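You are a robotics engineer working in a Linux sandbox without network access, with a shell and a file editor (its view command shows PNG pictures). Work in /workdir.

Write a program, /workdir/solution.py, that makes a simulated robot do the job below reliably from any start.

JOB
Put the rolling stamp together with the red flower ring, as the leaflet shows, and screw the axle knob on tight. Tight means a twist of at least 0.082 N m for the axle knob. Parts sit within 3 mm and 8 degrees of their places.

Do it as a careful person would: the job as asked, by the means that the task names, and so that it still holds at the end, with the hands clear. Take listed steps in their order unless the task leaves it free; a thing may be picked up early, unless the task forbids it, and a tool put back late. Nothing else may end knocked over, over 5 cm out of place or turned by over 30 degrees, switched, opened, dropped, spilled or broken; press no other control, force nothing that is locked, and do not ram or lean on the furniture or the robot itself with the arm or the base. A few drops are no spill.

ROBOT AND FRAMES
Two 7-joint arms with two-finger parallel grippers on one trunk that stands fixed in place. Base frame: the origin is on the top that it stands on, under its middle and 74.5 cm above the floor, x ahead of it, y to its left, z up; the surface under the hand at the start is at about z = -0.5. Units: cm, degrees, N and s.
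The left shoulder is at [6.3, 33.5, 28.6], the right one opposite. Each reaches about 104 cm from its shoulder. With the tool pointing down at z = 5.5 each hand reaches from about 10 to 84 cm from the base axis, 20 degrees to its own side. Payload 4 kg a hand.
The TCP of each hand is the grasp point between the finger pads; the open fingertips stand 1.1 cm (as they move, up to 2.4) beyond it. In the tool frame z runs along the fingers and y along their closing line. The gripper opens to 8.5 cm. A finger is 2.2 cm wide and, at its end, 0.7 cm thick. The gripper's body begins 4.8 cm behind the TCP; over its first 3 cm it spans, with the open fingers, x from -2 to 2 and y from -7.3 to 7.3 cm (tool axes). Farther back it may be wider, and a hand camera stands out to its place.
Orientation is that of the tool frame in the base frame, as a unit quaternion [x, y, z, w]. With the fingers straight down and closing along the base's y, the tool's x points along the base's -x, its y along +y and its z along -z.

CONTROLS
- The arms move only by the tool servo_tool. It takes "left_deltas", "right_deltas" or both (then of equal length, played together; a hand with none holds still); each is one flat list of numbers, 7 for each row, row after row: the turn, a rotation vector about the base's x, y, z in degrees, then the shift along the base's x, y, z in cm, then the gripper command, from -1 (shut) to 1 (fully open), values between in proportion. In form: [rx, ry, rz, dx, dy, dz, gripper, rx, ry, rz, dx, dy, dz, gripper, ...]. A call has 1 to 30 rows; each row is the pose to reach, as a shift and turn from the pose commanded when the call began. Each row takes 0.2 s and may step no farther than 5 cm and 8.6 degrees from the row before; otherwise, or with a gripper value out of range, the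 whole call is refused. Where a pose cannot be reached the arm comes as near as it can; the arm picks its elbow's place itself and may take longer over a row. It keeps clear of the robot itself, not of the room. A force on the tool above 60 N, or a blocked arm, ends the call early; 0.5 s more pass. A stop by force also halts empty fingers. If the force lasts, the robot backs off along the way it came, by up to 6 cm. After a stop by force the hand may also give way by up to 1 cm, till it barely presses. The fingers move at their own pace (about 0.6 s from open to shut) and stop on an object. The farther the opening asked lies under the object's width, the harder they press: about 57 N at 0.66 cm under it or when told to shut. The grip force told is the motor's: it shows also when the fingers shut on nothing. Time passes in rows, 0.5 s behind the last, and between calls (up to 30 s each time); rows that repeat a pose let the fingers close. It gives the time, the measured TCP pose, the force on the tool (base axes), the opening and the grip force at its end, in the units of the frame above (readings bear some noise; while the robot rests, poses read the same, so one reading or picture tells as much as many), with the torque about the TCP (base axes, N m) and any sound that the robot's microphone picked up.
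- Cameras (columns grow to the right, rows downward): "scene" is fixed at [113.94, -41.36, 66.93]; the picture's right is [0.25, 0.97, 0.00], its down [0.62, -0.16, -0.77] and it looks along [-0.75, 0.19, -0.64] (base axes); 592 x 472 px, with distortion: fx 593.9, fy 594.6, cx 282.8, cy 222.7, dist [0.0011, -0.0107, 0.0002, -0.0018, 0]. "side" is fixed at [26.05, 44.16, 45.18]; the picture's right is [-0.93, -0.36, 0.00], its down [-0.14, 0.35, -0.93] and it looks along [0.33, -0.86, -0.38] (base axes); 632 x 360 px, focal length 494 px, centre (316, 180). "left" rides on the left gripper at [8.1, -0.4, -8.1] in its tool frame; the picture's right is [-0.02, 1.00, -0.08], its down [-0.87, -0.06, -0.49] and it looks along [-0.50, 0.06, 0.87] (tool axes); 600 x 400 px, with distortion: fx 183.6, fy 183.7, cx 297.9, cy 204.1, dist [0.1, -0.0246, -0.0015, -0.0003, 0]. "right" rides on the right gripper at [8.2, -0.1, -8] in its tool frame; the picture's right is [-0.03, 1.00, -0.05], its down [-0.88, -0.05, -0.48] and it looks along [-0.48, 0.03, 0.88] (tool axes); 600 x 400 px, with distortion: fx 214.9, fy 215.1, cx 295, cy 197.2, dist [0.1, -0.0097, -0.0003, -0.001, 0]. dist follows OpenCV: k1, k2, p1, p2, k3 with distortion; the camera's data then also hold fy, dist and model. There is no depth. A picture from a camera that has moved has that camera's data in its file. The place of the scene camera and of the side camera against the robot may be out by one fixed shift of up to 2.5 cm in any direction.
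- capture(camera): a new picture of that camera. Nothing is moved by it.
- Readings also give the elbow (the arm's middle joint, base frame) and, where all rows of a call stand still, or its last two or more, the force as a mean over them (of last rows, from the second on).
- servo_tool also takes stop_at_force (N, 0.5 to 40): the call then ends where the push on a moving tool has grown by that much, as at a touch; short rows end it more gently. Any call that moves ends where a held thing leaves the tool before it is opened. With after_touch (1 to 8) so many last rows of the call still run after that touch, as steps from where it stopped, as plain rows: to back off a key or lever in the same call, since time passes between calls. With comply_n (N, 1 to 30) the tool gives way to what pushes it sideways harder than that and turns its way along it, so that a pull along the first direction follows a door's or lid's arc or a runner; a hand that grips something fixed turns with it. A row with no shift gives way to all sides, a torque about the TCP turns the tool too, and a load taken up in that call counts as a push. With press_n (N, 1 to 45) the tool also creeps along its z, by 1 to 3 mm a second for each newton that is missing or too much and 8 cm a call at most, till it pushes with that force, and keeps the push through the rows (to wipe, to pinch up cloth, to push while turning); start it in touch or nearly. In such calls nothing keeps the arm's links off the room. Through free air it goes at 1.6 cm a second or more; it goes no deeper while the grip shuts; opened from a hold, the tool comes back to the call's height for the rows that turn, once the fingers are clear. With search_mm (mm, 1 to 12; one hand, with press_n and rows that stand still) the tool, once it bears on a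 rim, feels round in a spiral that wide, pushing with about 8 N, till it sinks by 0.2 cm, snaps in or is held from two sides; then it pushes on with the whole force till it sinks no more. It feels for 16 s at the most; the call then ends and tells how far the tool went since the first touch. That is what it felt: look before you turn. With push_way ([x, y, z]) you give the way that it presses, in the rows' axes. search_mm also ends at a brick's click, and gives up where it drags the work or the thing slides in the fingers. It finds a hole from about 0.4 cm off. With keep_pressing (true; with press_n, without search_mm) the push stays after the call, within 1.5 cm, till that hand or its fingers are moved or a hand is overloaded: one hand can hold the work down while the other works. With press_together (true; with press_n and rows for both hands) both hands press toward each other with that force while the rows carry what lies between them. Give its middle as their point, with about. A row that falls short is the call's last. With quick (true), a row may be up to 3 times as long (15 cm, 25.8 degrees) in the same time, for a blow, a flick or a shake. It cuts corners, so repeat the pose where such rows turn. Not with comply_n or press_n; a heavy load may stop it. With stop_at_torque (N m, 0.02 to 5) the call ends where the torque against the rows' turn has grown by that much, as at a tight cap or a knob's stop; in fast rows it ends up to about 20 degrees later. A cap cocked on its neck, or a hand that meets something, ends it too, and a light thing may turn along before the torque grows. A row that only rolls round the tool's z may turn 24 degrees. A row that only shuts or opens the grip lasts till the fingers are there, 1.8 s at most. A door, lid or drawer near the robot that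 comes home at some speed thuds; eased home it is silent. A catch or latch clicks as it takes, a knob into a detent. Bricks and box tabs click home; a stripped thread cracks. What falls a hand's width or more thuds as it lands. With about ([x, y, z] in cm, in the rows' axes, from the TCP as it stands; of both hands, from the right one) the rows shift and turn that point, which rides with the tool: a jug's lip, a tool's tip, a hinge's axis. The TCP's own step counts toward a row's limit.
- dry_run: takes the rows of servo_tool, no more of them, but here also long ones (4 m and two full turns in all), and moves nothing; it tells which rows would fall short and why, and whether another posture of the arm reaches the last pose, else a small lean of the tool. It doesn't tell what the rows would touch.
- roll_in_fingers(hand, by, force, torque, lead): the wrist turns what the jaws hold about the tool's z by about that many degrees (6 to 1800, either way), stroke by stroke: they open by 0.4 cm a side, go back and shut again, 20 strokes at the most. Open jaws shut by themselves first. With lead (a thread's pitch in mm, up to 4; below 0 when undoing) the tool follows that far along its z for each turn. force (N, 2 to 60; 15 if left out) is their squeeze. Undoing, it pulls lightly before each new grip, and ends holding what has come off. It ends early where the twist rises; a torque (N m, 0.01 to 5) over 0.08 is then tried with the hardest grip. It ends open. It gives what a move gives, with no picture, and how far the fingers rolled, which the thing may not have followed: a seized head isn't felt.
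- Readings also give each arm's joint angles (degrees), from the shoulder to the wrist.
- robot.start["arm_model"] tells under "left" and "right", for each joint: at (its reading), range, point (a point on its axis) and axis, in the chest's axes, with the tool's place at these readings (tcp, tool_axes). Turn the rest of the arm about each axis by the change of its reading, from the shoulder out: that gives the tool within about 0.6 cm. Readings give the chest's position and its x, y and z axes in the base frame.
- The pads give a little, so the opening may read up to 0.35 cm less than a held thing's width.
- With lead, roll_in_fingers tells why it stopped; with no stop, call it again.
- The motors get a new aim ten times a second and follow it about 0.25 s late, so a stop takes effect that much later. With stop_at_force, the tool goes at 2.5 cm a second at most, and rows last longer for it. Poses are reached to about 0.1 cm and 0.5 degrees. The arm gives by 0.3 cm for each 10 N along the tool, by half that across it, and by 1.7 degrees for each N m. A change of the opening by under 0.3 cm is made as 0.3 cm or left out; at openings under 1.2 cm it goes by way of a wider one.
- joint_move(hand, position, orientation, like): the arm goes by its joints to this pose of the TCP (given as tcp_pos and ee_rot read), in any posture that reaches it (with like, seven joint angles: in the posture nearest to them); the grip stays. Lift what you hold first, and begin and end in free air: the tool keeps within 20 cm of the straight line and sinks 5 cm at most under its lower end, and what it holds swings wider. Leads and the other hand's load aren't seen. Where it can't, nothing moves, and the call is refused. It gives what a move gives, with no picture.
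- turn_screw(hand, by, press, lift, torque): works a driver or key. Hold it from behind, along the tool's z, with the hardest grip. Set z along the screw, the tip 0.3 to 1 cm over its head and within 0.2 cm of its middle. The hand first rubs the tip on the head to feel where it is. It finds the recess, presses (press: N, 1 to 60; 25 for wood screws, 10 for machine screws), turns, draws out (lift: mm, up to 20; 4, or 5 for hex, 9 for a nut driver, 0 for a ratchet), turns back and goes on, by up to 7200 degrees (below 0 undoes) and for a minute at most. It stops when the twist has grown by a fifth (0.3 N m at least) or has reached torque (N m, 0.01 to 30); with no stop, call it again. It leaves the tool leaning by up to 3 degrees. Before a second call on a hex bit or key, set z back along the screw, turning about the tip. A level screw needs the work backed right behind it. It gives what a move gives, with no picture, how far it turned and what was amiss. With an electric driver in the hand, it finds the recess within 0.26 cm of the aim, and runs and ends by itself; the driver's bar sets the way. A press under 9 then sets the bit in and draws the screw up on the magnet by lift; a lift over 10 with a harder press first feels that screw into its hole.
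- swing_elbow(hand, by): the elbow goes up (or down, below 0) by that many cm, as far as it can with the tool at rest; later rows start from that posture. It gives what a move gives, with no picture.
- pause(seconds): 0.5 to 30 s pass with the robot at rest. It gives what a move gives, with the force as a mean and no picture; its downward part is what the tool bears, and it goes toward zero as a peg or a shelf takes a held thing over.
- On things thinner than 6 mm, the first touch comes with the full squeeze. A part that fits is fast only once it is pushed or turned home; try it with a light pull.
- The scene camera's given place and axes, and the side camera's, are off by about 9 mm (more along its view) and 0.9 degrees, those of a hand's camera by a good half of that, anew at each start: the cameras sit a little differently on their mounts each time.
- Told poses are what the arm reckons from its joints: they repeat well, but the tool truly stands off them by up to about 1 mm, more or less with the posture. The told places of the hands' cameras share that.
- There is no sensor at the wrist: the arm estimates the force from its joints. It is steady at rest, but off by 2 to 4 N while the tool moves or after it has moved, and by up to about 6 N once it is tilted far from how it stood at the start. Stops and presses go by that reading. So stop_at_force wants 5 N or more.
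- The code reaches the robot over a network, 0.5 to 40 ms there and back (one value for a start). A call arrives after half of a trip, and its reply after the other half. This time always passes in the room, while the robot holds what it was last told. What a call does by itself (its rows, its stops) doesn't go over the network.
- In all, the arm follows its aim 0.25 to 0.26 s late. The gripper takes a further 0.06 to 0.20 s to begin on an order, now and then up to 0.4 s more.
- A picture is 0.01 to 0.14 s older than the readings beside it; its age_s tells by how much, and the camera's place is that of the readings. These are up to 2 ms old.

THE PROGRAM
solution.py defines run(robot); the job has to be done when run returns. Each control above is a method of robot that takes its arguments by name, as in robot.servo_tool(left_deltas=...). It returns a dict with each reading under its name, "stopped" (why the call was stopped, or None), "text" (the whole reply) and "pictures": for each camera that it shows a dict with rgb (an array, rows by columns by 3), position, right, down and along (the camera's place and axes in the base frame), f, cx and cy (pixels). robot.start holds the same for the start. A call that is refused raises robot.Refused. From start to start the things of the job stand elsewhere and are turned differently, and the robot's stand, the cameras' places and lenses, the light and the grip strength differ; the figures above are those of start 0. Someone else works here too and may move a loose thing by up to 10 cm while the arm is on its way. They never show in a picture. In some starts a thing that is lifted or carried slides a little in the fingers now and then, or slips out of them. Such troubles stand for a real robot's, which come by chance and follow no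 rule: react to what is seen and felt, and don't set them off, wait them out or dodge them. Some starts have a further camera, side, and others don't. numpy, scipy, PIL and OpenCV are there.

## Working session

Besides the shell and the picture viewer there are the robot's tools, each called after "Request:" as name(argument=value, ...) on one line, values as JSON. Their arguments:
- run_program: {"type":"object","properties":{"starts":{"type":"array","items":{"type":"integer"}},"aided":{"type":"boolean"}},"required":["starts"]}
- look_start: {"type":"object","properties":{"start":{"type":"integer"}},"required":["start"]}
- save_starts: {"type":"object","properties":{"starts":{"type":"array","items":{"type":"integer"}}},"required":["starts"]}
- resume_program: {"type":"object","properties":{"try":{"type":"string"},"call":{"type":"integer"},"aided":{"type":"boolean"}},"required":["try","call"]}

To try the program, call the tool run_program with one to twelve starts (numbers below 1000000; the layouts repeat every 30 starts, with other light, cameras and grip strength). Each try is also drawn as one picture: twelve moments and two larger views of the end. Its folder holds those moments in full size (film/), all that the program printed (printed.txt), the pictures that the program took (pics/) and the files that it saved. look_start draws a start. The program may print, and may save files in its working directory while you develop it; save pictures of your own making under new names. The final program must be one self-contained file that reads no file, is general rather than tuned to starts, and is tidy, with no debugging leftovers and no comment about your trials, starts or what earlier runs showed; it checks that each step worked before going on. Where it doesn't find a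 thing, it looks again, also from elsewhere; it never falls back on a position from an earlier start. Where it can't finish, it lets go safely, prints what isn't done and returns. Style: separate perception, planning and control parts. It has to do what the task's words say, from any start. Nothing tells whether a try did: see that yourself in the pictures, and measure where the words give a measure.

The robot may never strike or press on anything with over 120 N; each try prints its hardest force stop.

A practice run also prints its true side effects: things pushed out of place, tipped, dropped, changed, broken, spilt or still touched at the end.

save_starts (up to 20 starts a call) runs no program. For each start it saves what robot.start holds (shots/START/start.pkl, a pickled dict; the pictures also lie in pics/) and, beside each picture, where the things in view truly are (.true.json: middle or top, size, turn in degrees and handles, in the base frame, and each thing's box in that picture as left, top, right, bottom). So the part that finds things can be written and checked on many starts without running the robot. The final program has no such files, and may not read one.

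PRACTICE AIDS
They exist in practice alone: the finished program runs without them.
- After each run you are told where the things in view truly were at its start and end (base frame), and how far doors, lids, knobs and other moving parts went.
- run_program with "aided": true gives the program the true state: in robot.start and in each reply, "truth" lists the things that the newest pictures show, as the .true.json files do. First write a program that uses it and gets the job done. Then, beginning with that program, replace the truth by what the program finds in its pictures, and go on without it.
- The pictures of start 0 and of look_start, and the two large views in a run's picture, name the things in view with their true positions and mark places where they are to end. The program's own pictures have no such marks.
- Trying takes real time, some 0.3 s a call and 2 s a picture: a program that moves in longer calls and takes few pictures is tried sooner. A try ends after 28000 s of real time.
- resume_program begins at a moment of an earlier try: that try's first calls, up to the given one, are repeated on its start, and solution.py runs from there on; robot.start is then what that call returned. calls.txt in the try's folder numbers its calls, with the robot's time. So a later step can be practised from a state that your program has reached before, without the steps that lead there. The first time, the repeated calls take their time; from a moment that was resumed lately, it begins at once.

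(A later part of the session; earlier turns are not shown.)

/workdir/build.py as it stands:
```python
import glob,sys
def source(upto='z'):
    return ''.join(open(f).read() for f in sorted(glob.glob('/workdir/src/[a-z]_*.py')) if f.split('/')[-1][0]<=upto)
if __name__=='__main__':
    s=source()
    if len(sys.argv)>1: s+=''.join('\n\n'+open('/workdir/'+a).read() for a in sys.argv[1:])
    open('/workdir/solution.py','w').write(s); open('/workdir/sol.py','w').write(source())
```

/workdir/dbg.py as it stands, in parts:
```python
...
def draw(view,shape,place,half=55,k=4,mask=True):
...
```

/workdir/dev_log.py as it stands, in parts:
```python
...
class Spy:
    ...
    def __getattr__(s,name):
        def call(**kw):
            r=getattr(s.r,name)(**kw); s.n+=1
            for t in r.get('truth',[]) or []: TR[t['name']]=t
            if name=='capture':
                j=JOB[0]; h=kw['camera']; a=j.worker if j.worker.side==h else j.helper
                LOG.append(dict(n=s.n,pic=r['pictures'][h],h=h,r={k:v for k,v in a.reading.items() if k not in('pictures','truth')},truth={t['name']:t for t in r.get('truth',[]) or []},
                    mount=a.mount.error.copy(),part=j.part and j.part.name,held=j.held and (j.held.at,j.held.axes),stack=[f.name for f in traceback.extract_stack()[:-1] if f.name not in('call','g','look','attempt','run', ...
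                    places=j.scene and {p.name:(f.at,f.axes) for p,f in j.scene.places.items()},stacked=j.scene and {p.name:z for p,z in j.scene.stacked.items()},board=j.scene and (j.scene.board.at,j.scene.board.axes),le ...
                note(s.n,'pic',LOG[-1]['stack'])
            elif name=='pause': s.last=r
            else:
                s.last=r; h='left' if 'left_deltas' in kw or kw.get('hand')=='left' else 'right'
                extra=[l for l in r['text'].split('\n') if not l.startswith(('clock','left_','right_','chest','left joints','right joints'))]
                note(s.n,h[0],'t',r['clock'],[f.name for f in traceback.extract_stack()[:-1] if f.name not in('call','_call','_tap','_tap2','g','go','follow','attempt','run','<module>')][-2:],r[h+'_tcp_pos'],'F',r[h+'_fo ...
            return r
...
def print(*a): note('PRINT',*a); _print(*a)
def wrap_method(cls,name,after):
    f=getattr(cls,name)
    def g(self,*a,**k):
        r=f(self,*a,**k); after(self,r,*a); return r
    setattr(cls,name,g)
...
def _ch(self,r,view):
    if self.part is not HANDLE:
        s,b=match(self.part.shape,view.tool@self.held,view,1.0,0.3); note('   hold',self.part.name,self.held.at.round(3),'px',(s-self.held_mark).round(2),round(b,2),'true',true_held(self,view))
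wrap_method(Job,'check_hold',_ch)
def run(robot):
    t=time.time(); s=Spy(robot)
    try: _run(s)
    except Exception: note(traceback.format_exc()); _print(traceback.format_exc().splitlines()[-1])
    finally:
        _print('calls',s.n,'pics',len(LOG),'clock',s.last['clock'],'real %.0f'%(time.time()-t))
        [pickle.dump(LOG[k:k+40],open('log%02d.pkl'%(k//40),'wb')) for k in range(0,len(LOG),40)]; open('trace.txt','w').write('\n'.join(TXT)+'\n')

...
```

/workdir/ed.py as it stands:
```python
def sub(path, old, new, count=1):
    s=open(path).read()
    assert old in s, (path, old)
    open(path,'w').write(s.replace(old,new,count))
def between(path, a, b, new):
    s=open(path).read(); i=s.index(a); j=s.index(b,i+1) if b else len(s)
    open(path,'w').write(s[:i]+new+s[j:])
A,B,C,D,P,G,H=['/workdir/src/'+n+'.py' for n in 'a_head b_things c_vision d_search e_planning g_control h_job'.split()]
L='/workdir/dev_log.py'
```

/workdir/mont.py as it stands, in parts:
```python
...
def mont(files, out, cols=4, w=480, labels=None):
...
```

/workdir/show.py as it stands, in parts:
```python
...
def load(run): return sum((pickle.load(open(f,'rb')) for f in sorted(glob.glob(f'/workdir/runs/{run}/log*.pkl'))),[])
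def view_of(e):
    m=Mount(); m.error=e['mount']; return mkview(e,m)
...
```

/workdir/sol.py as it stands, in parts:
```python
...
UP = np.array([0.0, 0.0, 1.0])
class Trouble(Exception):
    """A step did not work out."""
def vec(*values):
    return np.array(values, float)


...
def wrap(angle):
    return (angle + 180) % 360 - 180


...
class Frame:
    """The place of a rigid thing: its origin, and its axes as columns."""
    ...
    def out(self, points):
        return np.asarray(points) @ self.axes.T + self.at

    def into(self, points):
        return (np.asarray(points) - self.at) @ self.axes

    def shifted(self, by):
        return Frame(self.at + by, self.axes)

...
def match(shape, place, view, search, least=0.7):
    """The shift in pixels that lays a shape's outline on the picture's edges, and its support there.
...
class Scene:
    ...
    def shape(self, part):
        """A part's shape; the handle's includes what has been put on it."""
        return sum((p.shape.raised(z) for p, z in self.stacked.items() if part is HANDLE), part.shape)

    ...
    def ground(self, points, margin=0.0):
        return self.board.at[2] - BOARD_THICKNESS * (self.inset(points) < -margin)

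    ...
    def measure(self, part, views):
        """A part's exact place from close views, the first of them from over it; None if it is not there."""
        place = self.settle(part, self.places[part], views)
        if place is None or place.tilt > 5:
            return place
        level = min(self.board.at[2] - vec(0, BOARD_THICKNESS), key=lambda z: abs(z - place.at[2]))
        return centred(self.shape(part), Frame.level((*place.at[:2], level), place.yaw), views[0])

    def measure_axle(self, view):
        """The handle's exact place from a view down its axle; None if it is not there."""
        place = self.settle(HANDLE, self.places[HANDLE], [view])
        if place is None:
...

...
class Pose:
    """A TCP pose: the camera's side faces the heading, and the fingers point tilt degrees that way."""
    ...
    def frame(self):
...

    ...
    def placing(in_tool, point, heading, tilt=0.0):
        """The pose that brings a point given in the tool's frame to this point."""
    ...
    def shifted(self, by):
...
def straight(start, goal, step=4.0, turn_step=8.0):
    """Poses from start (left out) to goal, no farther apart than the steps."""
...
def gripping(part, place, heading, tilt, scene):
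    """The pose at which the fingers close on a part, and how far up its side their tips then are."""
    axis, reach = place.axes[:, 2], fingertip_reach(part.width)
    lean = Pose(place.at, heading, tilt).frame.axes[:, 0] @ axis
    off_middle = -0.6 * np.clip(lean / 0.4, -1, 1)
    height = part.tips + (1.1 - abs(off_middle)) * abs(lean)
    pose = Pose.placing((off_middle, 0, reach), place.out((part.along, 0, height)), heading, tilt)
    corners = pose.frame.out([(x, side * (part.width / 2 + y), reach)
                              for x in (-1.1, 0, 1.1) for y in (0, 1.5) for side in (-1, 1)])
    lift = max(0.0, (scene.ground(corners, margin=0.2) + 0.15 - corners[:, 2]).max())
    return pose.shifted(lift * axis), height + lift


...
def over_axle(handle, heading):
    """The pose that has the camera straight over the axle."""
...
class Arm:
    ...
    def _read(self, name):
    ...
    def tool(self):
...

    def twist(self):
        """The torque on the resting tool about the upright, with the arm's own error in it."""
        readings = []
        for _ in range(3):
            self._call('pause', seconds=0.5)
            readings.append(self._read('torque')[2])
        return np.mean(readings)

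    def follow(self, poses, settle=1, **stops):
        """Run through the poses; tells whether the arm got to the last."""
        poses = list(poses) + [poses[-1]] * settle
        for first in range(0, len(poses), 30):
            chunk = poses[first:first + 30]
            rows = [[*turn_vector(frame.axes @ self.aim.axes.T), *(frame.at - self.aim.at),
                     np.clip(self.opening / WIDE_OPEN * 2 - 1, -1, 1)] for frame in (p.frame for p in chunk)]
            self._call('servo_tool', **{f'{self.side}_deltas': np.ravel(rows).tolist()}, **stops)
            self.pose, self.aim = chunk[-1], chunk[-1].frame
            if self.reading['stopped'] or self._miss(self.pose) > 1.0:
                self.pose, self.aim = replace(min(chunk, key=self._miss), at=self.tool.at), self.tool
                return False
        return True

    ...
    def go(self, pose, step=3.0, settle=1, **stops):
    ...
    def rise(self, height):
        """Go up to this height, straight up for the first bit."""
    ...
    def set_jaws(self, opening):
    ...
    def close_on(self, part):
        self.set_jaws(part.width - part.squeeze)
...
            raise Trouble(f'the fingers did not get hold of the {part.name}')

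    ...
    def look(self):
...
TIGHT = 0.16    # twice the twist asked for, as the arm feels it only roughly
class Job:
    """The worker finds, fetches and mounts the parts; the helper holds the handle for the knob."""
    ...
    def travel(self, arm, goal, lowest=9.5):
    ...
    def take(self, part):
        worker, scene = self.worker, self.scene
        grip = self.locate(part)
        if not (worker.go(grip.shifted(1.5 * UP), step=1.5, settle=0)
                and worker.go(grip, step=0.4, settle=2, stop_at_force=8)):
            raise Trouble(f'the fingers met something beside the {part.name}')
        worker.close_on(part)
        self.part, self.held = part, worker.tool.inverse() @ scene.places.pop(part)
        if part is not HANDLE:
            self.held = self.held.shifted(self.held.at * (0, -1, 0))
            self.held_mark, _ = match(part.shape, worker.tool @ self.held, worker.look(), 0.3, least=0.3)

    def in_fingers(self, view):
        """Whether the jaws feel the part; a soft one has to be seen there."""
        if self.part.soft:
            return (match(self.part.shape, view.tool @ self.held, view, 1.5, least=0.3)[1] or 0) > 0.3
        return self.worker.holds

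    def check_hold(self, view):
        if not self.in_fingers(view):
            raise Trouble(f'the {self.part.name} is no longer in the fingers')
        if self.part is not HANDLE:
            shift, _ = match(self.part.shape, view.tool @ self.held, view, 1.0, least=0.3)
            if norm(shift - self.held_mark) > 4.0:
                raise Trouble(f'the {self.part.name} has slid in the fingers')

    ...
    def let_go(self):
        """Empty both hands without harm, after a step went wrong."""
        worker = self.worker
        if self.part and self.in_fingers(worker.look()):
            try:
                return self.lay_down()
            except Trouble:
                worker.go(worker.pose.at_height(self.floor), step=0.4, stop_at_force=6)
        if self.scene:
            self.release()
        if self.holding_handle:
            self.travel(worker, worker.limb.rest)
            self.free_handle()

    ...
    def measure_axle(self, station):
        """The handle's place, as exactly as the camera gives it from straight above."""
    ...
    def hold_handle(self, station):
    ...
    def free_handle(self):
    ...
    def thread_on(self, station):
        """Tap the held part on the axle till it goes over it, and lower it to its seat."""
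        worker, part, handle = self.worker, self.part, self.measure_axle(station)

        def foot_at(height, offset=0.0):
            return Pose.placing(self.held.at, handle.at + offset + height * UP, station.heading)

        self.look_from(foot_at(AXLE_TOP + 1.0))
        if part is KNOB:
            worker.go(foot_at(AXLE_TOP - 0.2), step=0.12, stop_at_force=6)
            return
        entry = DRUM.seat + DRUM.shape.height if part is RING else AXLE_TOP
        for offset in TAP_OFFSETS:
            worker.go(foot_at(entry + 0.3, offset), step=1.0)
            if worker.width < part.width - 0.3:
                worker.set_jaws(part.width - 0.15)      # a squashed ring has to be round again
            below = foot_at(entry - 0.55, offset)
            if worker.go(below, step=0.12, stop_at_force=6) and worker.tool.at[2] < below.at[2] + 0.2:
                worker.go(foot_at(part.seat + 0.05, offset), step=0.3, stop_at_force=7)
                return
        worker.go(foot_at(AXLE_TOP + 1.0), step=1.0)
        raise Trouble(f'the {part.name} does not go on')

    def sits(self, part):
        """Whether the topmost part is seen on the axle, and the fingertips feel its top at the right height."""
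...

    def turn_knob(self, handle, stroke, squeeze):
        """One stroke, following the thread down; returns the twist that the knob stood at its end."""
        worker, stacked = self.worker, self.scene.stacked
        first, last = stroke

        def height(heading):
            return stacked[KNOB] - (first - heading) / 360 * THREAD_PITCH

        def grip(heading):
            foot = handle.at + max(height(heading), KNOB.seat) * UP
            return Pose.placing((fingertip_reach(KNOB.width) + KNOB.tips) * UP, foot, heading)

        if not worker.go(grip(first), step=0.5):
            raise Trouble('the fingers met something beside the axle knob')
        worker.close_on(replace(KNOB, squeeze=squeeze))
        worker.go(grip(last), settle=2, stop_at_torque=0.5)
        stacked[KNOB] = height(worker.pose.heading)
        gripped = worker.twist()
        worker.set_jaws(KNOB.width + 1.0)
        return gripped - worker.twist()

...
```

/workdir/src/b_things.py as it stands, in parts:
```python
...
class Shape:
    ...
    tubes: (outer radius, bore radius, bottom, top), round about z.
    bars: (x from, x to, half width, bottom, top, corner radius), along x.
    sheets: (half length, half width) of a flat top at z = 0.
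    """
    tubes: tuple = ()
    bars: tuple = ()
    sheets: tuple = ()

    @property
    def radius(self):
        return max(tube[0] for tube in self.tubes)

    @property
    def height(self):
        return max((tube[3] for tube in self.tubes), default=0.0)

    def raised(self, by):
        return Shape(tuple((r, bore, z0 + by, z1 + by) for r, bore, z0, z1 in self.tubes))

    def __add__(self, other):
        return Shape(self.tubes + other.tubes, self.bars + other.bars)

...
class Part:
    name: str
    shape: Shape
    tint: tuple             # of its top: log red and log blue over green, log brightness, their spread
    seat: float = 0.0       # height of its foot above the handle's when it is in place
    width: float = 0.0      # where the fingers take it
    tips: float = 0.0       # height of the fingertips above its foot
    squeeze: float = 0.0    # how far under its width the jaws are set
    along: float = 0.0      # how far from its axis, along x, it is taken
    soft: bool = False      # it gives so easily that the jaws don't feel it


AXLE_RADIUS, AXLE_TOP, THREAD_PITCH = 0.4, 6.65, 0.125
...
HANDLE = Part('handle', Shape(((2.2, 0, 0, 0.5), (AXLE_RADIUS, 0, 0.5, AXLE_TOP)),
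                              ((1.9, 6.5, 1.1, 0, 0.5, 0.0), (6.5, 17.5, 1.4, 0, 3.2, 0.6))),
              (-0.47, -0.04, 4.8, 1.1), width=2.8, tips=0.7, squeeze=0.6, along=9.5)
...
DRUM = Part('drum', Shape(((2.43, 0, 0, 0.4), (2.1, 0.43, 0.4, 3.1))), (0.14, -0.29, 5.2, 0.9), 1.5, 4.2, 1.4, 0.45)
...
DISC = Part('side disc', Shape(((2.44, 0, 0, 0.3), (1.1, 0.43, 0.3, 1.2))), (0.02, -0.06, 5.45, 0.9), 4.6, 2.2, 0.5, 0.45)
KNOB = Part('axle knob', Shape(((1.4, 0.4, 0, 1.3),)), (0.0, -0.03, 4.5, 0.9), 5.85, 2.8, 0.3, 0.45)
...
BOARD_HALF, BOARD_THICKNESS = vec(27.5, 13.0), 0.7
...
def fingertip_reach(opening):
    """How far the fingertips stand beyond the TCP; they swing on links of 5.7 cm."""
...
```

View /workdir/v/a.png

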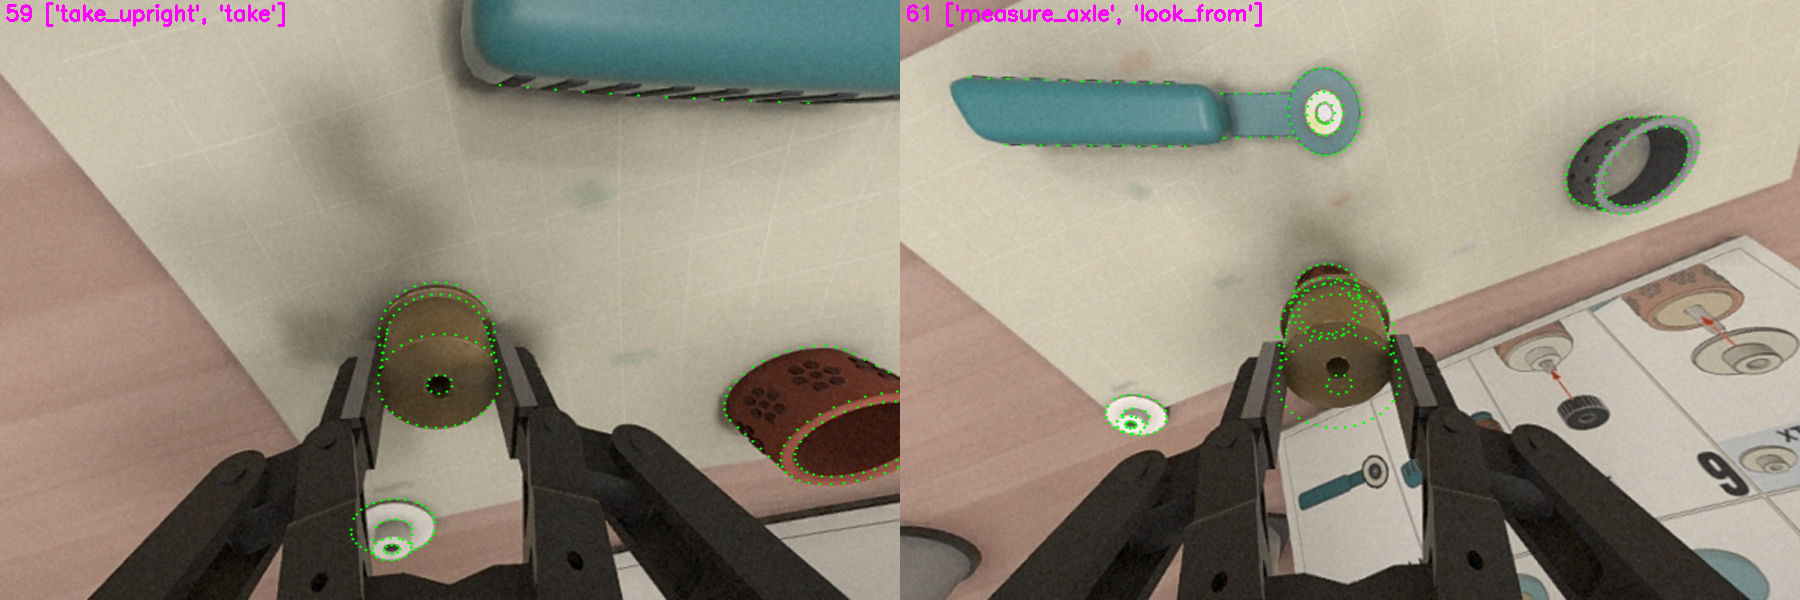

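Request:
run_program(starts=[0,9], aided=true)

```text
start 0: the program ran to its end; ended at 314 s after 209 calls; force stops 0; side effects: none; picture: runs/022_start0/film.png
truly, at the start (base frame, cm): roller handle middle [52.4, -22.5, 3.5], turned 109.0 degrees; spacer middle [66.9, -46.3, 0.7], turned 84.0 degrees; roller drum middle [34.6, -14.4, 1.7], turned -53.0 degrees; flower ring middle [42.9, -33.2, 1.5], turned -170.0 degrees; side disc middle [25.9, -19.9, 0.8], turned 165.0 degrees; axle knob middle [67.2, -32.6, 0.8], turned -97.0 degrees; rolling stamp leaflet middle [33.9, -54.2, 12.7], turned 137.0 degrees; dot ring middle [57.4, -48.9, 1.5], turned 130.0 degrees; project board middle [51.9, -31.4, -0.2], turned 130.0 degrees
truly, at the end (base frame, cm): roller handle middle [52.5, -22.5, 3.5], turned 109.0 degrees; spacer middle [55.0, -29.7, 1.2], turned 132.0 degrees; roller drum middle [55.0, -29.7, 3.2], turned -67.0 degrees; flower ring middle [50.2, -35.9, 1.5], turned -151.0 degrees; side disc middle [25.9, -19.9, 0.8], turned 165.0 degrees; axle knob middle [67.2, -32.6, 0.8], turned -97.0 degrees; rolling stamp leaflet middle [33.9, -54.2, 12.7], turned 137.0 degrees; dot ring middle [57.4, -48.9, 1.5], turned 130.0 degrees; project board middle [51.9, -31.4, -0.2], turned 130.0 degrees
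the flower ring has slid in the fingers; trying again
the flower ring is not on the axle; trying again
the flower ring has slid in the fingers; trying again
the flower ring has slid in the fingers; trying again
the flower ring has slid in the fingers; trying again
the flower ring has slid in the fingers; trying again
the flower ring has slid in the fingers; trying again
the flower ring has slid in the fingers. Not done: putting on the flower ring, putting on the side disc, putting on the axle knob, screwing the axle knob tight.
calls 209 pics 69 clock 314.4 real 321

start 9: the program ran to its end; ended at 702 s after 418 calls; force stops 0; side effects: none; picture: runs/022_start9/film.png
truly, at the start (base frame, cm): roller handle middle [51.2, 24.1, 3.7], turned -147.0 degrees; spacer middle [65.7, 26.5, 0.9], turned 113.0 degrees; roller drum middle [71.4, 36.0, 1.9], turned -125.0 degrees; flower ring middle [34.1, 29.6, 1.7], turned 38.0 degrees; side disc middle [54.1, 10.7, 1.0], turned 56.0 degrees; axle knob middle [51.0, 32.9, 1.0], turned 131.0 degrees; rolling stamp leaflet middle [53.8, -5.0, 13.0], turned -174.0 degrees; project board middle [54.3, 22.2, 0.0], turned -172.0 degrees
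truly, at the end (base frame, cm): roller handle middle [46.3, 20.4, 3.7], turned -149.0 degrees; spacer middle [52.8, 24.4, 1.4], turned 122.0 degrees; roller drum middle [52.9, 24.3, 3.4], turned -114.0 degrees; flower ring middle [52.9, 24.4, 3.6], turned 103.0 degrees; side disc middle [52.9, 24.3, 5.6], turned 95.0 degrees; axle knob middle [52.8, 24.4, 6.9], turned 159.0 degrees; rolling stamp leaflet middle [53.8, -5.0, 13.0], turned -174.0 degrees
the flower ring has slid in the fingers; trying again
the flower ring has slid in the fingers; trying again
the axle knob stands a twist of about 0.27 N m
calls 418 pics 54 clock 702.1 real 1405
```

```bash
cd /workdir && grep -h "ring" runs/022_start0/trace.txt | cut -c1-150 | head -24; python - <<'E'
from show import *
ims=[];lab=[]
for run in ('022_start0','022_start9'):
  L=load(run)
  for e in [e for e in L if e['part']=='flower ring' and e['stack'][-1]!='let_go'][:8]:
    v=view_of(e); held=Frame(*e['held']); t=e['truth'].get('flower ring')
    s,b=match(RING.shape,v.tool@held,v,1.0,0.3)
    print(run,e['n'],e['stack'][-2:],'w',e['r'][e['h']+'_gripper_width'],e['r'][e['h']+'_gripper_force'],s.round(1),round(b,2),t and ((v.tool.into(vec(*t['centre']))-held.out(1.3*UP)).round(2),t['tilt']))
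    ims.append(draw(v,RING.shape,v.tool@held,half=70,k=3,mask=False)); lab.append(run[4:]+' '+str(e['n']))
mont(ims,'v/a.png',5,380,lab)
E
```

```text
   measure flower ring (array([ 42.81, -33.21,   0.18]), 0, array([-0.09, -0.01, -0.02]))
   taken flower ring [ 2.08 -0.1 ] true (array([ 0.09,  0.  , -0.02]), 0)
PRINT the flower ring has slid in the fingers; trying again
   SITS flower ring False
PRINT the flower ring is not on the axle; trying again
   measure flower ring (array([ 48.28, -36.29,   0.18]), 0, array([-0.02,  0.01, -0.02]))
   taken flower ring [ 2.8  -0.11] true (array([ 0.02, -0.02, -0.02]), 0)
PRINT the flower ring has slid in the fingers; trying again
   measure flower ring (array([ 47.11, -32.3 ,   0.18]), 0, array([-0.09, -0.  , -0.02]))
   taken flower ring [-2.32 -0.15] true (array([ 0.09, -0.02, -0.02]), 0)
PRINT the flower ring has slid in the fingers; trying again
   measure flower ring (array([ 53.51, -40.53,   0.18]), 0, array([-0.09,  0.07, -0.02]))
   taken flower ring [ 1.94 -0.1 ] true (array([ 0.1 ,  0.05, -0.02]), 0)
PRINT the flower ring has slid in the fingers; trying again
   measure flower ring (array([ 49.2 , -35.13,   0.18]), 0, array([-0.1 , -0.03, -0.02]))
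   taken flower ring [-2.78  0.06] true (array([ 0.11,  0.07, -0.02]), 0)
PRINT the flower ring has slid in the fingers; trying again
   measure flower ring (array([ 52.84, -37.47,   0.18]), 0, array([-0.06,  0.03, -0.02]))
   taken flower ring [ 1.7  -0.88] true (array([ 0.08, -0.02, -0.02]), 0)
PRINT the flower ring has slid in the fingers; trying again
   measure flower ring (array([ 51.52, -36.52,   0.18]), 0, array([-0.08, -0.02, -0.02]))
   taken flower ring [ 2.68 -0.1 ] true (array([ 0.09, -0.02, -0.02]), 0)
PRINT the flower ring has slid in the fingers. Not done: putting on the flower ring, putting on the side disc, putting on the axle knob, screwing the 
022_start0 79 ['take_upright', 'take'] w 4.84 1.6 [-2.7  0.1] 0.6 (array([ 0.09,  0.  , -0.02]), 0)
022_start0 81 ['measure_axle', 'look_from'] w 4.84 0.2 [ -8.2 -14.8] 0.31 (array([-0.01, -0.06,  1.21]), 1)
022_start0 104 ['take_upright', 'take'] w 4.84 0.8 [ 2.8 -0.1] 0.61 (array([ 0.02, -0.02, -0.02]), 0)
022_start0 106 ['measure_axle', 'look_from'] w 4.84 1.8 [  5.7 -12. ] 0.36 (array([0.03, 0.07, 0.95]), 0)
022_start0 124 ['take_upright', 'take'] w 4.84 0.9 [-2.6 -0.1] 0.59 (array([ 0.09, -0.02, -0.02]), 0)
022_start0 126 ['measure_axle', 'look_from'] w 4.88 1.3 [-6.6 -7. ] 0.4 (array([-0.  ,  0.01,  0.51]), 0)
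022_start0 140 ['take_upright', 'take'] w 4.88 1.6 [ 1.9 -0.1] 0.6 (array([ 0.1 ,  0.05, -0.02]), 0)
022_start0 142 ['measure_axle', 'look_from'] w 4.84 1.2 [ -6.  -11.7] 0.36 (array([0.07, 0.01, 0.93]), 0)
022_start9 79 ['take_upright', 'take'] w 4.88 1.4 [-3.9 -0.9] 0.64 (array([-0.04,  0.  , -0.08]), 0)
022_start9 81 ['measure_axle', 'look_from'] w 4.88 0.7 [ 2.9 -3.1] 0.46 (array([-0.04, -0.06,  0.08]), 0)
022_start9 95 ['take_upright', 'take'] w 4.8 0.2 [ 3.7 -2. ] 0.68 (array([-0.11, -0.07, -0.08]), 0)
022_start9 97 ['measure_axle', 'look_from'] w 4.8 1.3 [ 2.6 -1. ] 0.46 (array([-0.05, -0.14, -0.13]), 0)
022_start9 99 ['thread_on', 'look_from'] w 4.8 1.4 [-4.2 -0.2] 0.54 (array([-0.06, -0.15, -0.09]), 0)
022_start9 113 ['take_upright', 'take'] w 4.84 2.4 [ 3.5 -1.2] 0.7 (array([-0.08, -0.13, -0.08]), 0)
022_start9 115 ['measure_axle', 'look_from'] w 4.84 1.2 [ 3.8 -2. ] 0.47 (array([-0.02, -0.12, -0.1 ]), 0)
022_start9 117 ['thread_on', 'look_from'] w 4.84 1.1 [ 3.1 -2.6] 0.47 (array([-0.04, -0.09, -0.03]), 0)
```

View /workdir/v/a.png

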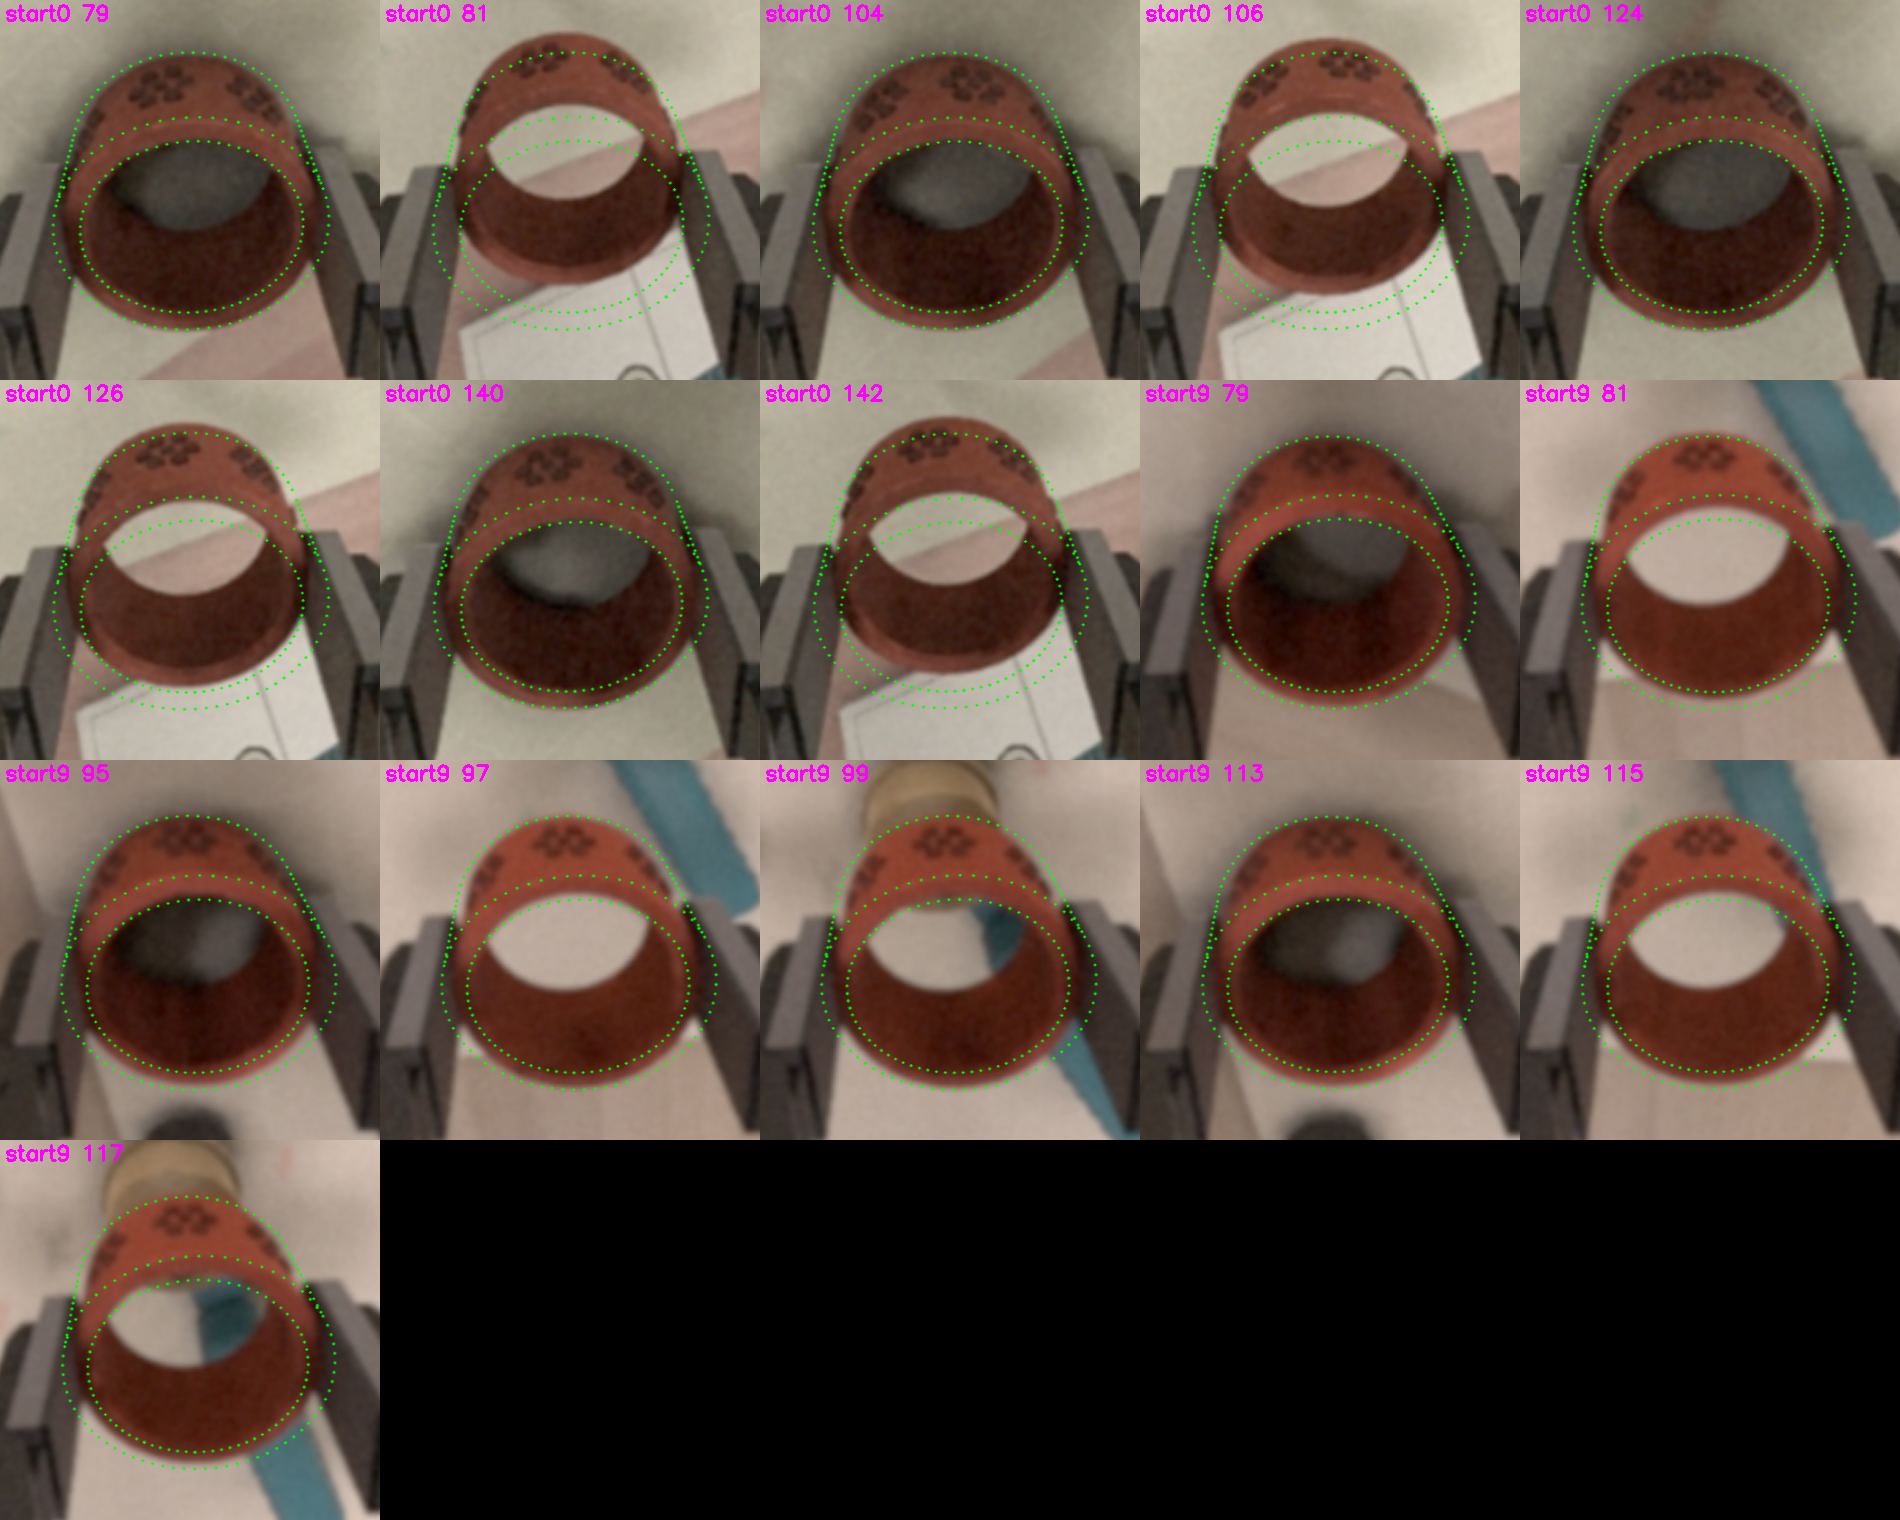

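```bash
cd /workdir && n=$(grep -n "taken axle knob" runs/022_start9/trace.txt | cut -d: -f1); tail -n +$n runs/022_start9/trace.txt | cut -c1-160 > /tmp/t.txt; head -42 /tmp/t.txt; grep TURN /tmp/t.txt | tr '\n' ' '; tail -32 /tmp/t.txt
```

```text
   taken axle knob [-0.89 -1.71] true (array([-0.13, -0.02, -0.13]), 1)
162 l t 262.2 ['look_from', 'travel'] [44.85, 22.36, 15.92] F [0.6, 0.9, -0.7] T -0.03 w 2.81 28.3  
163 pic ['mount', 'thread_on', 'measure_axle', 'look_from']
   hold axle knob [0.089 0.    2.647] px [ 2.8  -0.24] 0.36 true (array([-0.01, -0.13, -0.08]), 1)
   axle (array([52.87, 24.45,  0.32]), np.float64(-146.8), array([ 0.06, -0.02, -0.08]))
164 l t 264.2 ['look_from', 'travel'] [52.69, 24.5, 10.6] F [0.7, 1.1, -1.1] T 0.06 w 2.81 28.2  
165 pic ['_run_code', 'mount', 'thread_on', 'look_from']
   hold axle knob [0.089 0.    2.647] px [ 1.78 -0.24] 0.42 true (array([-0.05, -0.09, -0.1 ]), 1)
166 l t 267.1 ['mount', 'thread_on'] [52.74, 24.52, 9.63] F [0.2, 1.2, 1.9] T 0.27 w 2.81 28.0 stopped in row 11 (left hand): the force on the tool changed by a
   TAP axle knob BLOCKED [-0.032 -0.096  6.66 ] [0.2 1.2 1.9]
167 l t 268.2 ['release', 'set_jaws'] [52.74, 24.52, 9.62] F [0.0, 0.9, 1.5] T 0.27 w 3.88 0.1  
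168 l t 269.1 ['release', 'rise'] [52.72, 24.52, 11.15] F [2.6, -0.9, 0.6] T -0.03 w 3.88 0.0  
169 l t 270.0 ['release', 'rise'] [52.68, 24.49, 12.37] F [-0.4, 1.1, -0.2] T 0.08 w 3.88 0.1  
170 l t 271.8 ['look_from', 'travel'] [44.93, 22.34, 15.91] F [2.0, -0.7, -0.1] T 0.05 w 3.88 0.1  
171 pic ['_run_code', 'mount', 'sits', 'look_from']
   axle (array([52.77, 24.58,  0.32]), np.float64(-147.2), array([ 0.05, -0.09, -0.08]))
172 l t 273.7 ['sits', 'travel'] [52.77, 24.57, 11.88] F [-0.4, 1.3, 0.2] T 0.1 w 1.4 0.0  
173 l t 275.6 ['mount', 'sits'] [52.78, 24.56, 10.81] F [0.5, -0.5, 2.3] T 0.22 w 1.4 0.0 stopped in row 7 (left hand): the force on the tool changed by as much
   PRESS gap 0.11 {'stop_at_force': 8}
174 l t 276.6 ['sits', 'rise'] [52.78, 24.56, 12.26] F [0.1, -0.9, -0.8] T -0.03 w 1.4 0.1  
175 l t 277.5 ['sits', 'rise'] [52.78, 24.56, 12.25] F [-0.3, -1.4, -0.5] T -0.02 w 1.4 0.0  
   SITS axle knob True
176 l t 279.3 ['look_from', 'travel'] [44.59, 23.89, 15.94] F [0.1, -0.1, -1.0] T 0.07 w 3.8 0.0  
177 pic ['tighten_knob', 'hold_handle', 'measure_axle', 'look_from']
   axle (array([52.79, 24.61,  0.32]), np.float64(-147.2), array([ 0.07, -0.06, -0.08]))
178 r t 282.4 ['hold_handle', 'travel'] [35.35, 13.32, 9.75] F [-1.2, -1.7, -1.9] T 0.07 w 5.52 0.0  
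179 r t 286.4 ['tighten_knob', 'hold_handle'] [39.64, 16.14, 3.55] F [-1.1, -2.6, -0.8] T 0.28 w 5.52 0.1  
180 r t 287.9 ['close_on', 'set_jaws'] [39.69, 16.1, 3.56] F [-0.2, -2.0, -0.8] T 0.23 w 2.81 28.0  
181 l t 289.2 ['look_from', 'travel'] [44.6, 23.89, 15.93] F [0.3, 0.0, -1.0] T 0.06 w 3.8 0.0  
182 pic ['_run_code', 'tighten_knob', 'measure_axle', 'look_from']
   axle (array([52.79, 24.6 ,  0.32]), np.float64(-147.6), array([ 0.08, -0.07, -0.08]))
183 l t 291.1 ['tighten_knob', 'travel'] [52.74, 24.55, 11.42] F [0.7, 0.0, 1.6] T 0.15 w 3.8 0.1  
184 l t 293.5 ['_run_code', 'tighten_knob'] [52.73, 24.57, 11.47] F [0.9, 1.5, -0.2] T 0.02 w 3.8 0.0  
185 l t 295.0 ['tighten_knob', 'turn_knob'] [52.8, 24.61, 9.62] F [-1.2, 0.5, -0.5] T 0.06 w 3.8 0.0  
186 l t 296.5 ['close_on', 'set_jaws'] [52.8, 24.6, 9.62] F [-1.0, 0.2, -0.5] T 0.03 w 2.81 15.9  
187 l t 301.2 ['tighten_knob', 'turn_knob'] [52.79, 24.56, 9.57] F [2.0, -0.3, 1.5] T 0.11 w 2.81 16.0  
191 l t 305.6 ['turn_knob', 'set_jaws'] [52.79, 24.56, 9.57] F [2.2, -0.2, 1.2] T 0.11 w 3.8 0.1  
   TURN twist -0.010 height 6.60
195 l t 313.2 ['tighten_knob', 'turn_knob'] [52.86, 24.59, 9.63] F [-0.1, 1.2, -0.2] T -0.02 w 3.8 0.1  
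196 l t 314.6 ['close_on', 'set_jaws'] [52.76, 24.64, 9.61] F [-1.0, 1.3, -0.4] T -0.01 w 2.76 14.3  
197 l t 319.3 ['tighten_knob', 'turn_knob'] [52.74, 24.58, 9.56] F [-1.1, 0.2, 0.9] T -0.04 w 2.76 14.4  
201 l t 323.7 ['turn_knob', 'set_jaws'] [52.75, 24.58, 9.56] F [-0.6, 0.0, 0.7] T -0.03 w 3.8 0.1  
   TURN twist -0.010 height 6.60    TURN twist -0.003 height 6.55    TURN twist -0.010 height 6.49    TURN twist -0.007 height 6.44    TURN twist -0.033 height 6.39    TURN twist -0.037 height 6.34    TURN twist -0.093 height 6.29    TURN twist 0.003 height 6.23    TURN twist 0.003 height 6.18    TURN twist -0.017 height 6.13    TURN twist -0.003 height 6.08    TURN twist -0.010 height 6.03    TURN twist 0.010 height 5.97    TURN twist 0.000 height 5.92    TURN twist 0.043 height 5.90    TURN twist -0.050 height 5.89    TURN twist -0.200 height 5.87    TURN twist 0.007 height 5.86    TURN twist 0.390 height 5.80    TURN twist -0.057 height 5.75    TURN twist 0.277 height 5.70    TURN twist 0.273 height 5.65 376 l t 622.4 ['close_on', 'set_jaws'] [52.76, 24.59, 8.83] F [0.0, 1.3, 1.3] T 0.1 w 2.81 15.0  
377 l t 629.6 ['tighten_knob', 'turn_knob'] [52.81, 24.63, 8.88] F [-0.1, -0.9, 0.1] T 0.01 w 2.81 18.8 stopped in row 20 (left hand): the torque grew by the am
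381 l t 633.8 ['turn_knob', 'set_jaws'] [52.82, 24.65, 8.88] F [0.6, -0.5, 0.3] T 0.04 w 3.8 0.0  
   TURN twist -0.057 height 5.75
385 l t 641.2 ['tighten_knob', 'turn_knob'] [52.76, 24.65, 8.87] F [0.9, 1.0, 0.7] T 0.03 w 3.8 0.1  
386 l t 642.7 ['close_on', 'set_jaws'] [52.87, 24.65, 8.94] F [3.7, -0.1, 0.8] T -0.01 w 2.76 12.8  
387 l t 650.7 ['tighten_knob', 'turn_knob'] [52.88, 24.8, 8.91] F [4.2, 2.7, -0.3] T 0.36 w 2.81 18.5  
391 l t 655.1 ['turn_knob', 'set_jaws'] [52.81, 24.62, 8.9] F [0.9, 0.8, -0.6] T 0.08 w 3.8 0.1  
   TURN twist 0.277 height 5.70
395 l t 662.6 ['tighten_knob', 'turn_knob'] [52.76, 24.71, 8.88] F [0.3, 1.0, 0.4] T -0.03 w 3.8 0.0  
396 l t 664.0 ['close_on', 'set_jaws'] [52.89, 24.68, 8.94] F [2.9, 0.3, 0.9] T 0.11 w 2.81 14.5  
397 l t 671.1 ['tighten_knob', 'turn_knob'] [52.89, 24.76, 8.89] F [0.6, 1.7, -1.4] T 0.28 w 2.81 18.9  
401 l t 675.5 ['turn_knob', 'set_jaws'] [52.81, 24.67, 8.88] F [-0.9, 1.6, -0.2] T -0.02 w 3.8 0.0  
   TURN twist 0.273 height 5.65
405 l t 679.9 ['release', 'set_jaws'] [52.81, 24.67, 8.88] F [-0.8, 1.5, -0.1] T -0.02 w 4.92 0.0  
406 l t 680.8 ['release', 'rise'] [52.78, 24.7, 10.35] F [-1.3, 1.4, 0.5] T -0.15 w 4.92 0.0  
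407 l t 681.7 ['release', 'rise'] [52.77, 24.69, 12.33] F [-0.6, 0.0, 0.0] T -0.08 w 4.92 0.1  
408 l t 685.3 ['tighten_knob', 'travel'] [44.62, 23.94, 15.94] F [-0.8, 0.4, 0.2] T -0.02 w 4.92 0.0  
409 r t 686.6 ['free_handle', 'set_jaws'] [39.51, 16.26, 3.58] F [0.0, -2.2, -3.1] T 0.13 w 5.52 0.1  
410 r t 688.5 ['tighten_knob', 'free_handle'] [35.19, 13.44, 9.64] F [0.0, -0.2, -1.4] T -0.13 w 5.52 0.0  
411 r t 691.7 ['free_handle', 'travel'] [29.45, -8.54, 34.01] F [-1.6, -1.5, -0.5] T 0.03 w 5.52 0.0  
412 l t 693.0 ['look_from', 'travel'] [44.62, 23.95, 15.94] F [-1.0, 0.5, 0.2] T -0.03 w 4.92 0.0  
413 pic ['_run_code', 'tighten_knob', 'sits', 'look_from']
   axle (array([52.9 , 24.29,  0.32]), np.float64(-146.7), array([ 0.05, -0.05, -0.08]))
414 l t 695.0 ['sits', 'travel'] [52.91, 24.37, 11.92] F [-1.5, -1.3, -0.6] T -0.02 w 1.4 0.1  
415 l t 697.3 ['tighten_knob', 'sits'] [52.93, 24.35, 10.07] F [-1.7, -0.9, 1.5] T 0.17 w 1.4 0.0 stopped in row 9 (left hand): the force on the tool changed by
   PRESS gap 0.17 {'stop_at_force': 8}
416 l t 698.2 ['sits', 'rise'] [52.97, 24.34, 11.57] F [0.3, -0.4, -0.9] T -0.04 w 1.4 0.1  
417 l t 699.1 ['sits', 'rise'] [52.9, 24.37, 12.3] F [-0.4, 0.8, -0.4] T -0.1 w 1.4 0.0  
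   SITS axle knob True
PRINT the axle knob stands a twist of about 0.27 N m
418 l t 702.1 ['_run_code', 'travel'] [37.16, 46.41, 33.96] F [0.9, -0.5, -0.1] T -0.17 w 1.4 0.1  
```

```bash
cd /workdir && grep -n "soft" src/*.py; python - <<'E'
from ed import *
sub(B,"5.3, 1.2, 0.5, soft=True)","0.8, 1.3, 0.8, aside=2.23)")
sub(B,"    soft: bool = False      # it gives so easily that the jaws don't feel it\n","    aside: float = 0.0      # how far from its axis, along the closing line; the soft ring is taken by its wall\n")
sub(G,"if not (self.holds or part.soft) or self.width","if not self.holds or self.width")
between(H,"    def in_fingers(","    def check_hold(","")
sub(H,"if not self.in_fingers(view):","if not self.worker.holds:")
sub(H,"if self.part and self.in_fingers(worker.look()):","if self.part and worker.holds:")
sub(H,'''            if worker.width < part.width - 0.3:
                worker.set_jaws(part.width - 0.15)      # a squashed ring has to be round again
''','')
sub(H,"self.held = self.held.shifted(self.held.at * (0, -1, 0))","self.held = self.held.shifted((0, part.aside - self.held.at[1], 0))")
sub(H,'''        entry = DRUM.seat + DRUM.shape.height if part is RING else AXLE_TOP
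''','''        entry, lowest = AXLE_TOP, part.seat + 0.05
        if part is RING:    # it goes over the drum, as far as the finger inside it allows
            entry = DRUM.seat + DRUM.shape.height
            lowest = entry - RING.tips + 0.15
''')
sub(H,"foot_at(part.seat + 0.05, offset)","foot_at(lowest, offset)")
sub(P,"Pose.placing((off_middle, 0, reach),","Pose.placing((off_middle, part.aside, reach),")
sub(D,'''        level = min(self.board.at[2] - vec(0, BOARD_THICKNESS), key=lambda z: abs(z - place.at[2]))
''','''        ground = self.ground(place.out((part.along, 0, 0)), margin=0.6)
        level = place.at[2] if place.at[2] > ground + 0.35 else ground
''')
between(G,"    def twist(self):","    def follow(",'''    @property
    def twist(self):
        """The torque on the tool about the upright, with the arm's own error in it."""
        return self._read('torque')[2]

''')
sub(G,'''                self.pose, self.aim = replace(min(chunk, key=self._miss), at=self.tool.at), self.tool
''','''                near, self.aim = min(chunk, key=self._miss), self.tool
                self.pose = replace(near, at=self.aim.at, heading=near.heading + wrap(self.aim.yaw - near.frame.yaw))
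''')
between(H,"    def turn_knob(","def run(",'''    def knob_grip(self, heading):
        foot = self.scene.places[HANDLE].at + max(self.scene.stacked[KNOB], KNOB.seat) * UP
        return Pose.placing((fingertip_reach(KNOB.width) + KNOB.tips) * UP, foot, heading)

    def turn_knob(self, stroke, squeeze):
        """One stroke, following the thread down; returns the twist that the knob stood at its end."""
        worker, (first, last) = self.worker, stroke
        start = self.knob_grip(worker.pose.heading)
        worker.follow([start, *straight(start, self.knob_grip(first), turn_step=16)])
        worker.close_on(replace(KNOB, squeeze=squeeze))
        if not worker.go(self.knob_grip(last), stop_at_torque=0.4):
            worker.go(self.knob_grip(worker.pose.heading - 6))      # a stop relaxes the twist
        self.scene.stacked[KNOB] -= (first - worker.pose.heading) / 360 * THREAD_PITCH
        gripped = worker.twist
        worker.set_jaws(KNOB.width + 1.0)
        return gripped - worker.twist

    def tighten_knob(self):
        """Turn the knob till it has stood the twist twice running."""
        worker, stacked, station = self.worker, self.scene.stacked, self.station()
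        worker.opening = KNOB.width + 1.0
        self.hold_handle(station)
        handle = self.measure_axle(station)
        grip = self.knob_grip(station.heading)
        self.travel(worker, grip.shifted(2.5 * UP))
        if not worker.go(grip, step=0.4, stop_at_force=8):
            raise Trouble('the fingers met something beside the axle knob')
        twists = [0.0]
        while min(twists[-2:]) < TIGHT:
            overrun = KNOB.seat - stacked[KNOB]
            if overrun > 0.5 or len(twists) > 100:
                stacked[KNOB] = KNOB.seat
                raise Trouble('the axle knob does not come tight')
            twists.append(self.turn_knob(station.stroke, 0.3 if overrun < 0.15 else 0.6))
        stacked[KNOB] = KNOB.seat
        worker.rise(self.floor + 12)
        self.travel(worker, over_axle(handle, station.heading))
        self.free_handle()
        if not self.sits(KNOB):
            raise Trouble('the axle knob sticks before it is home')
        print(f'The stamp is put together; its knob stands a twist of about {twists[-1]:.2f} N m.')


''')
sub(L,'''wrap_method(Job,'check_hold',_ch)''','''_check=Job.check_hold
def _ch2(self,view): _ch(self,None,view); _check(self,view)
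Job.check_hold=_ch2''')
sub(L,"round(b,2),'true'","b and round(b,2),'true'")
sub(L,"r['stopped'] or '',extra if r['stopped'] else '')","(r['stopped'] or '')[:70],[l for l in extra if 'sound' in l or 'hear' in l])")
E
python build.py dev_log.py && python -c "import solution"
```

```text
src/b_things.py:50:    soft: bool = False      # it gives so easily that the jaws don't feel it
src/b_things.py:60:RING = Part('flower ring', Shape(((2.65, 2.15, 0, 2.6),)), (0.53, -0.15, 4.8, 1.1), 1.9, 5.3, 1.2, 0.5, soft=True)
src/c_vision.py:265:    for loss in ('soft_l1', 'cauchy'):
src/d_search.py:91:        soft = copy.copy(view)
src/d_search.py:92:        soft.edges = blur(view.edges, 2.0) - blur(view.edges, 10)
src/d_search.py:93:        layers.append((soft, darkness - blur(darkness, 15)))
src/g_control.py:83:        if not (self.holds or part.soft) or self.width > part.width + 0.3:
src/h_job.py:170:        """Whether the jaws feel the part; a soft one has to be seen there."""
src/h_job.py:171:        if self.part.soft:
```

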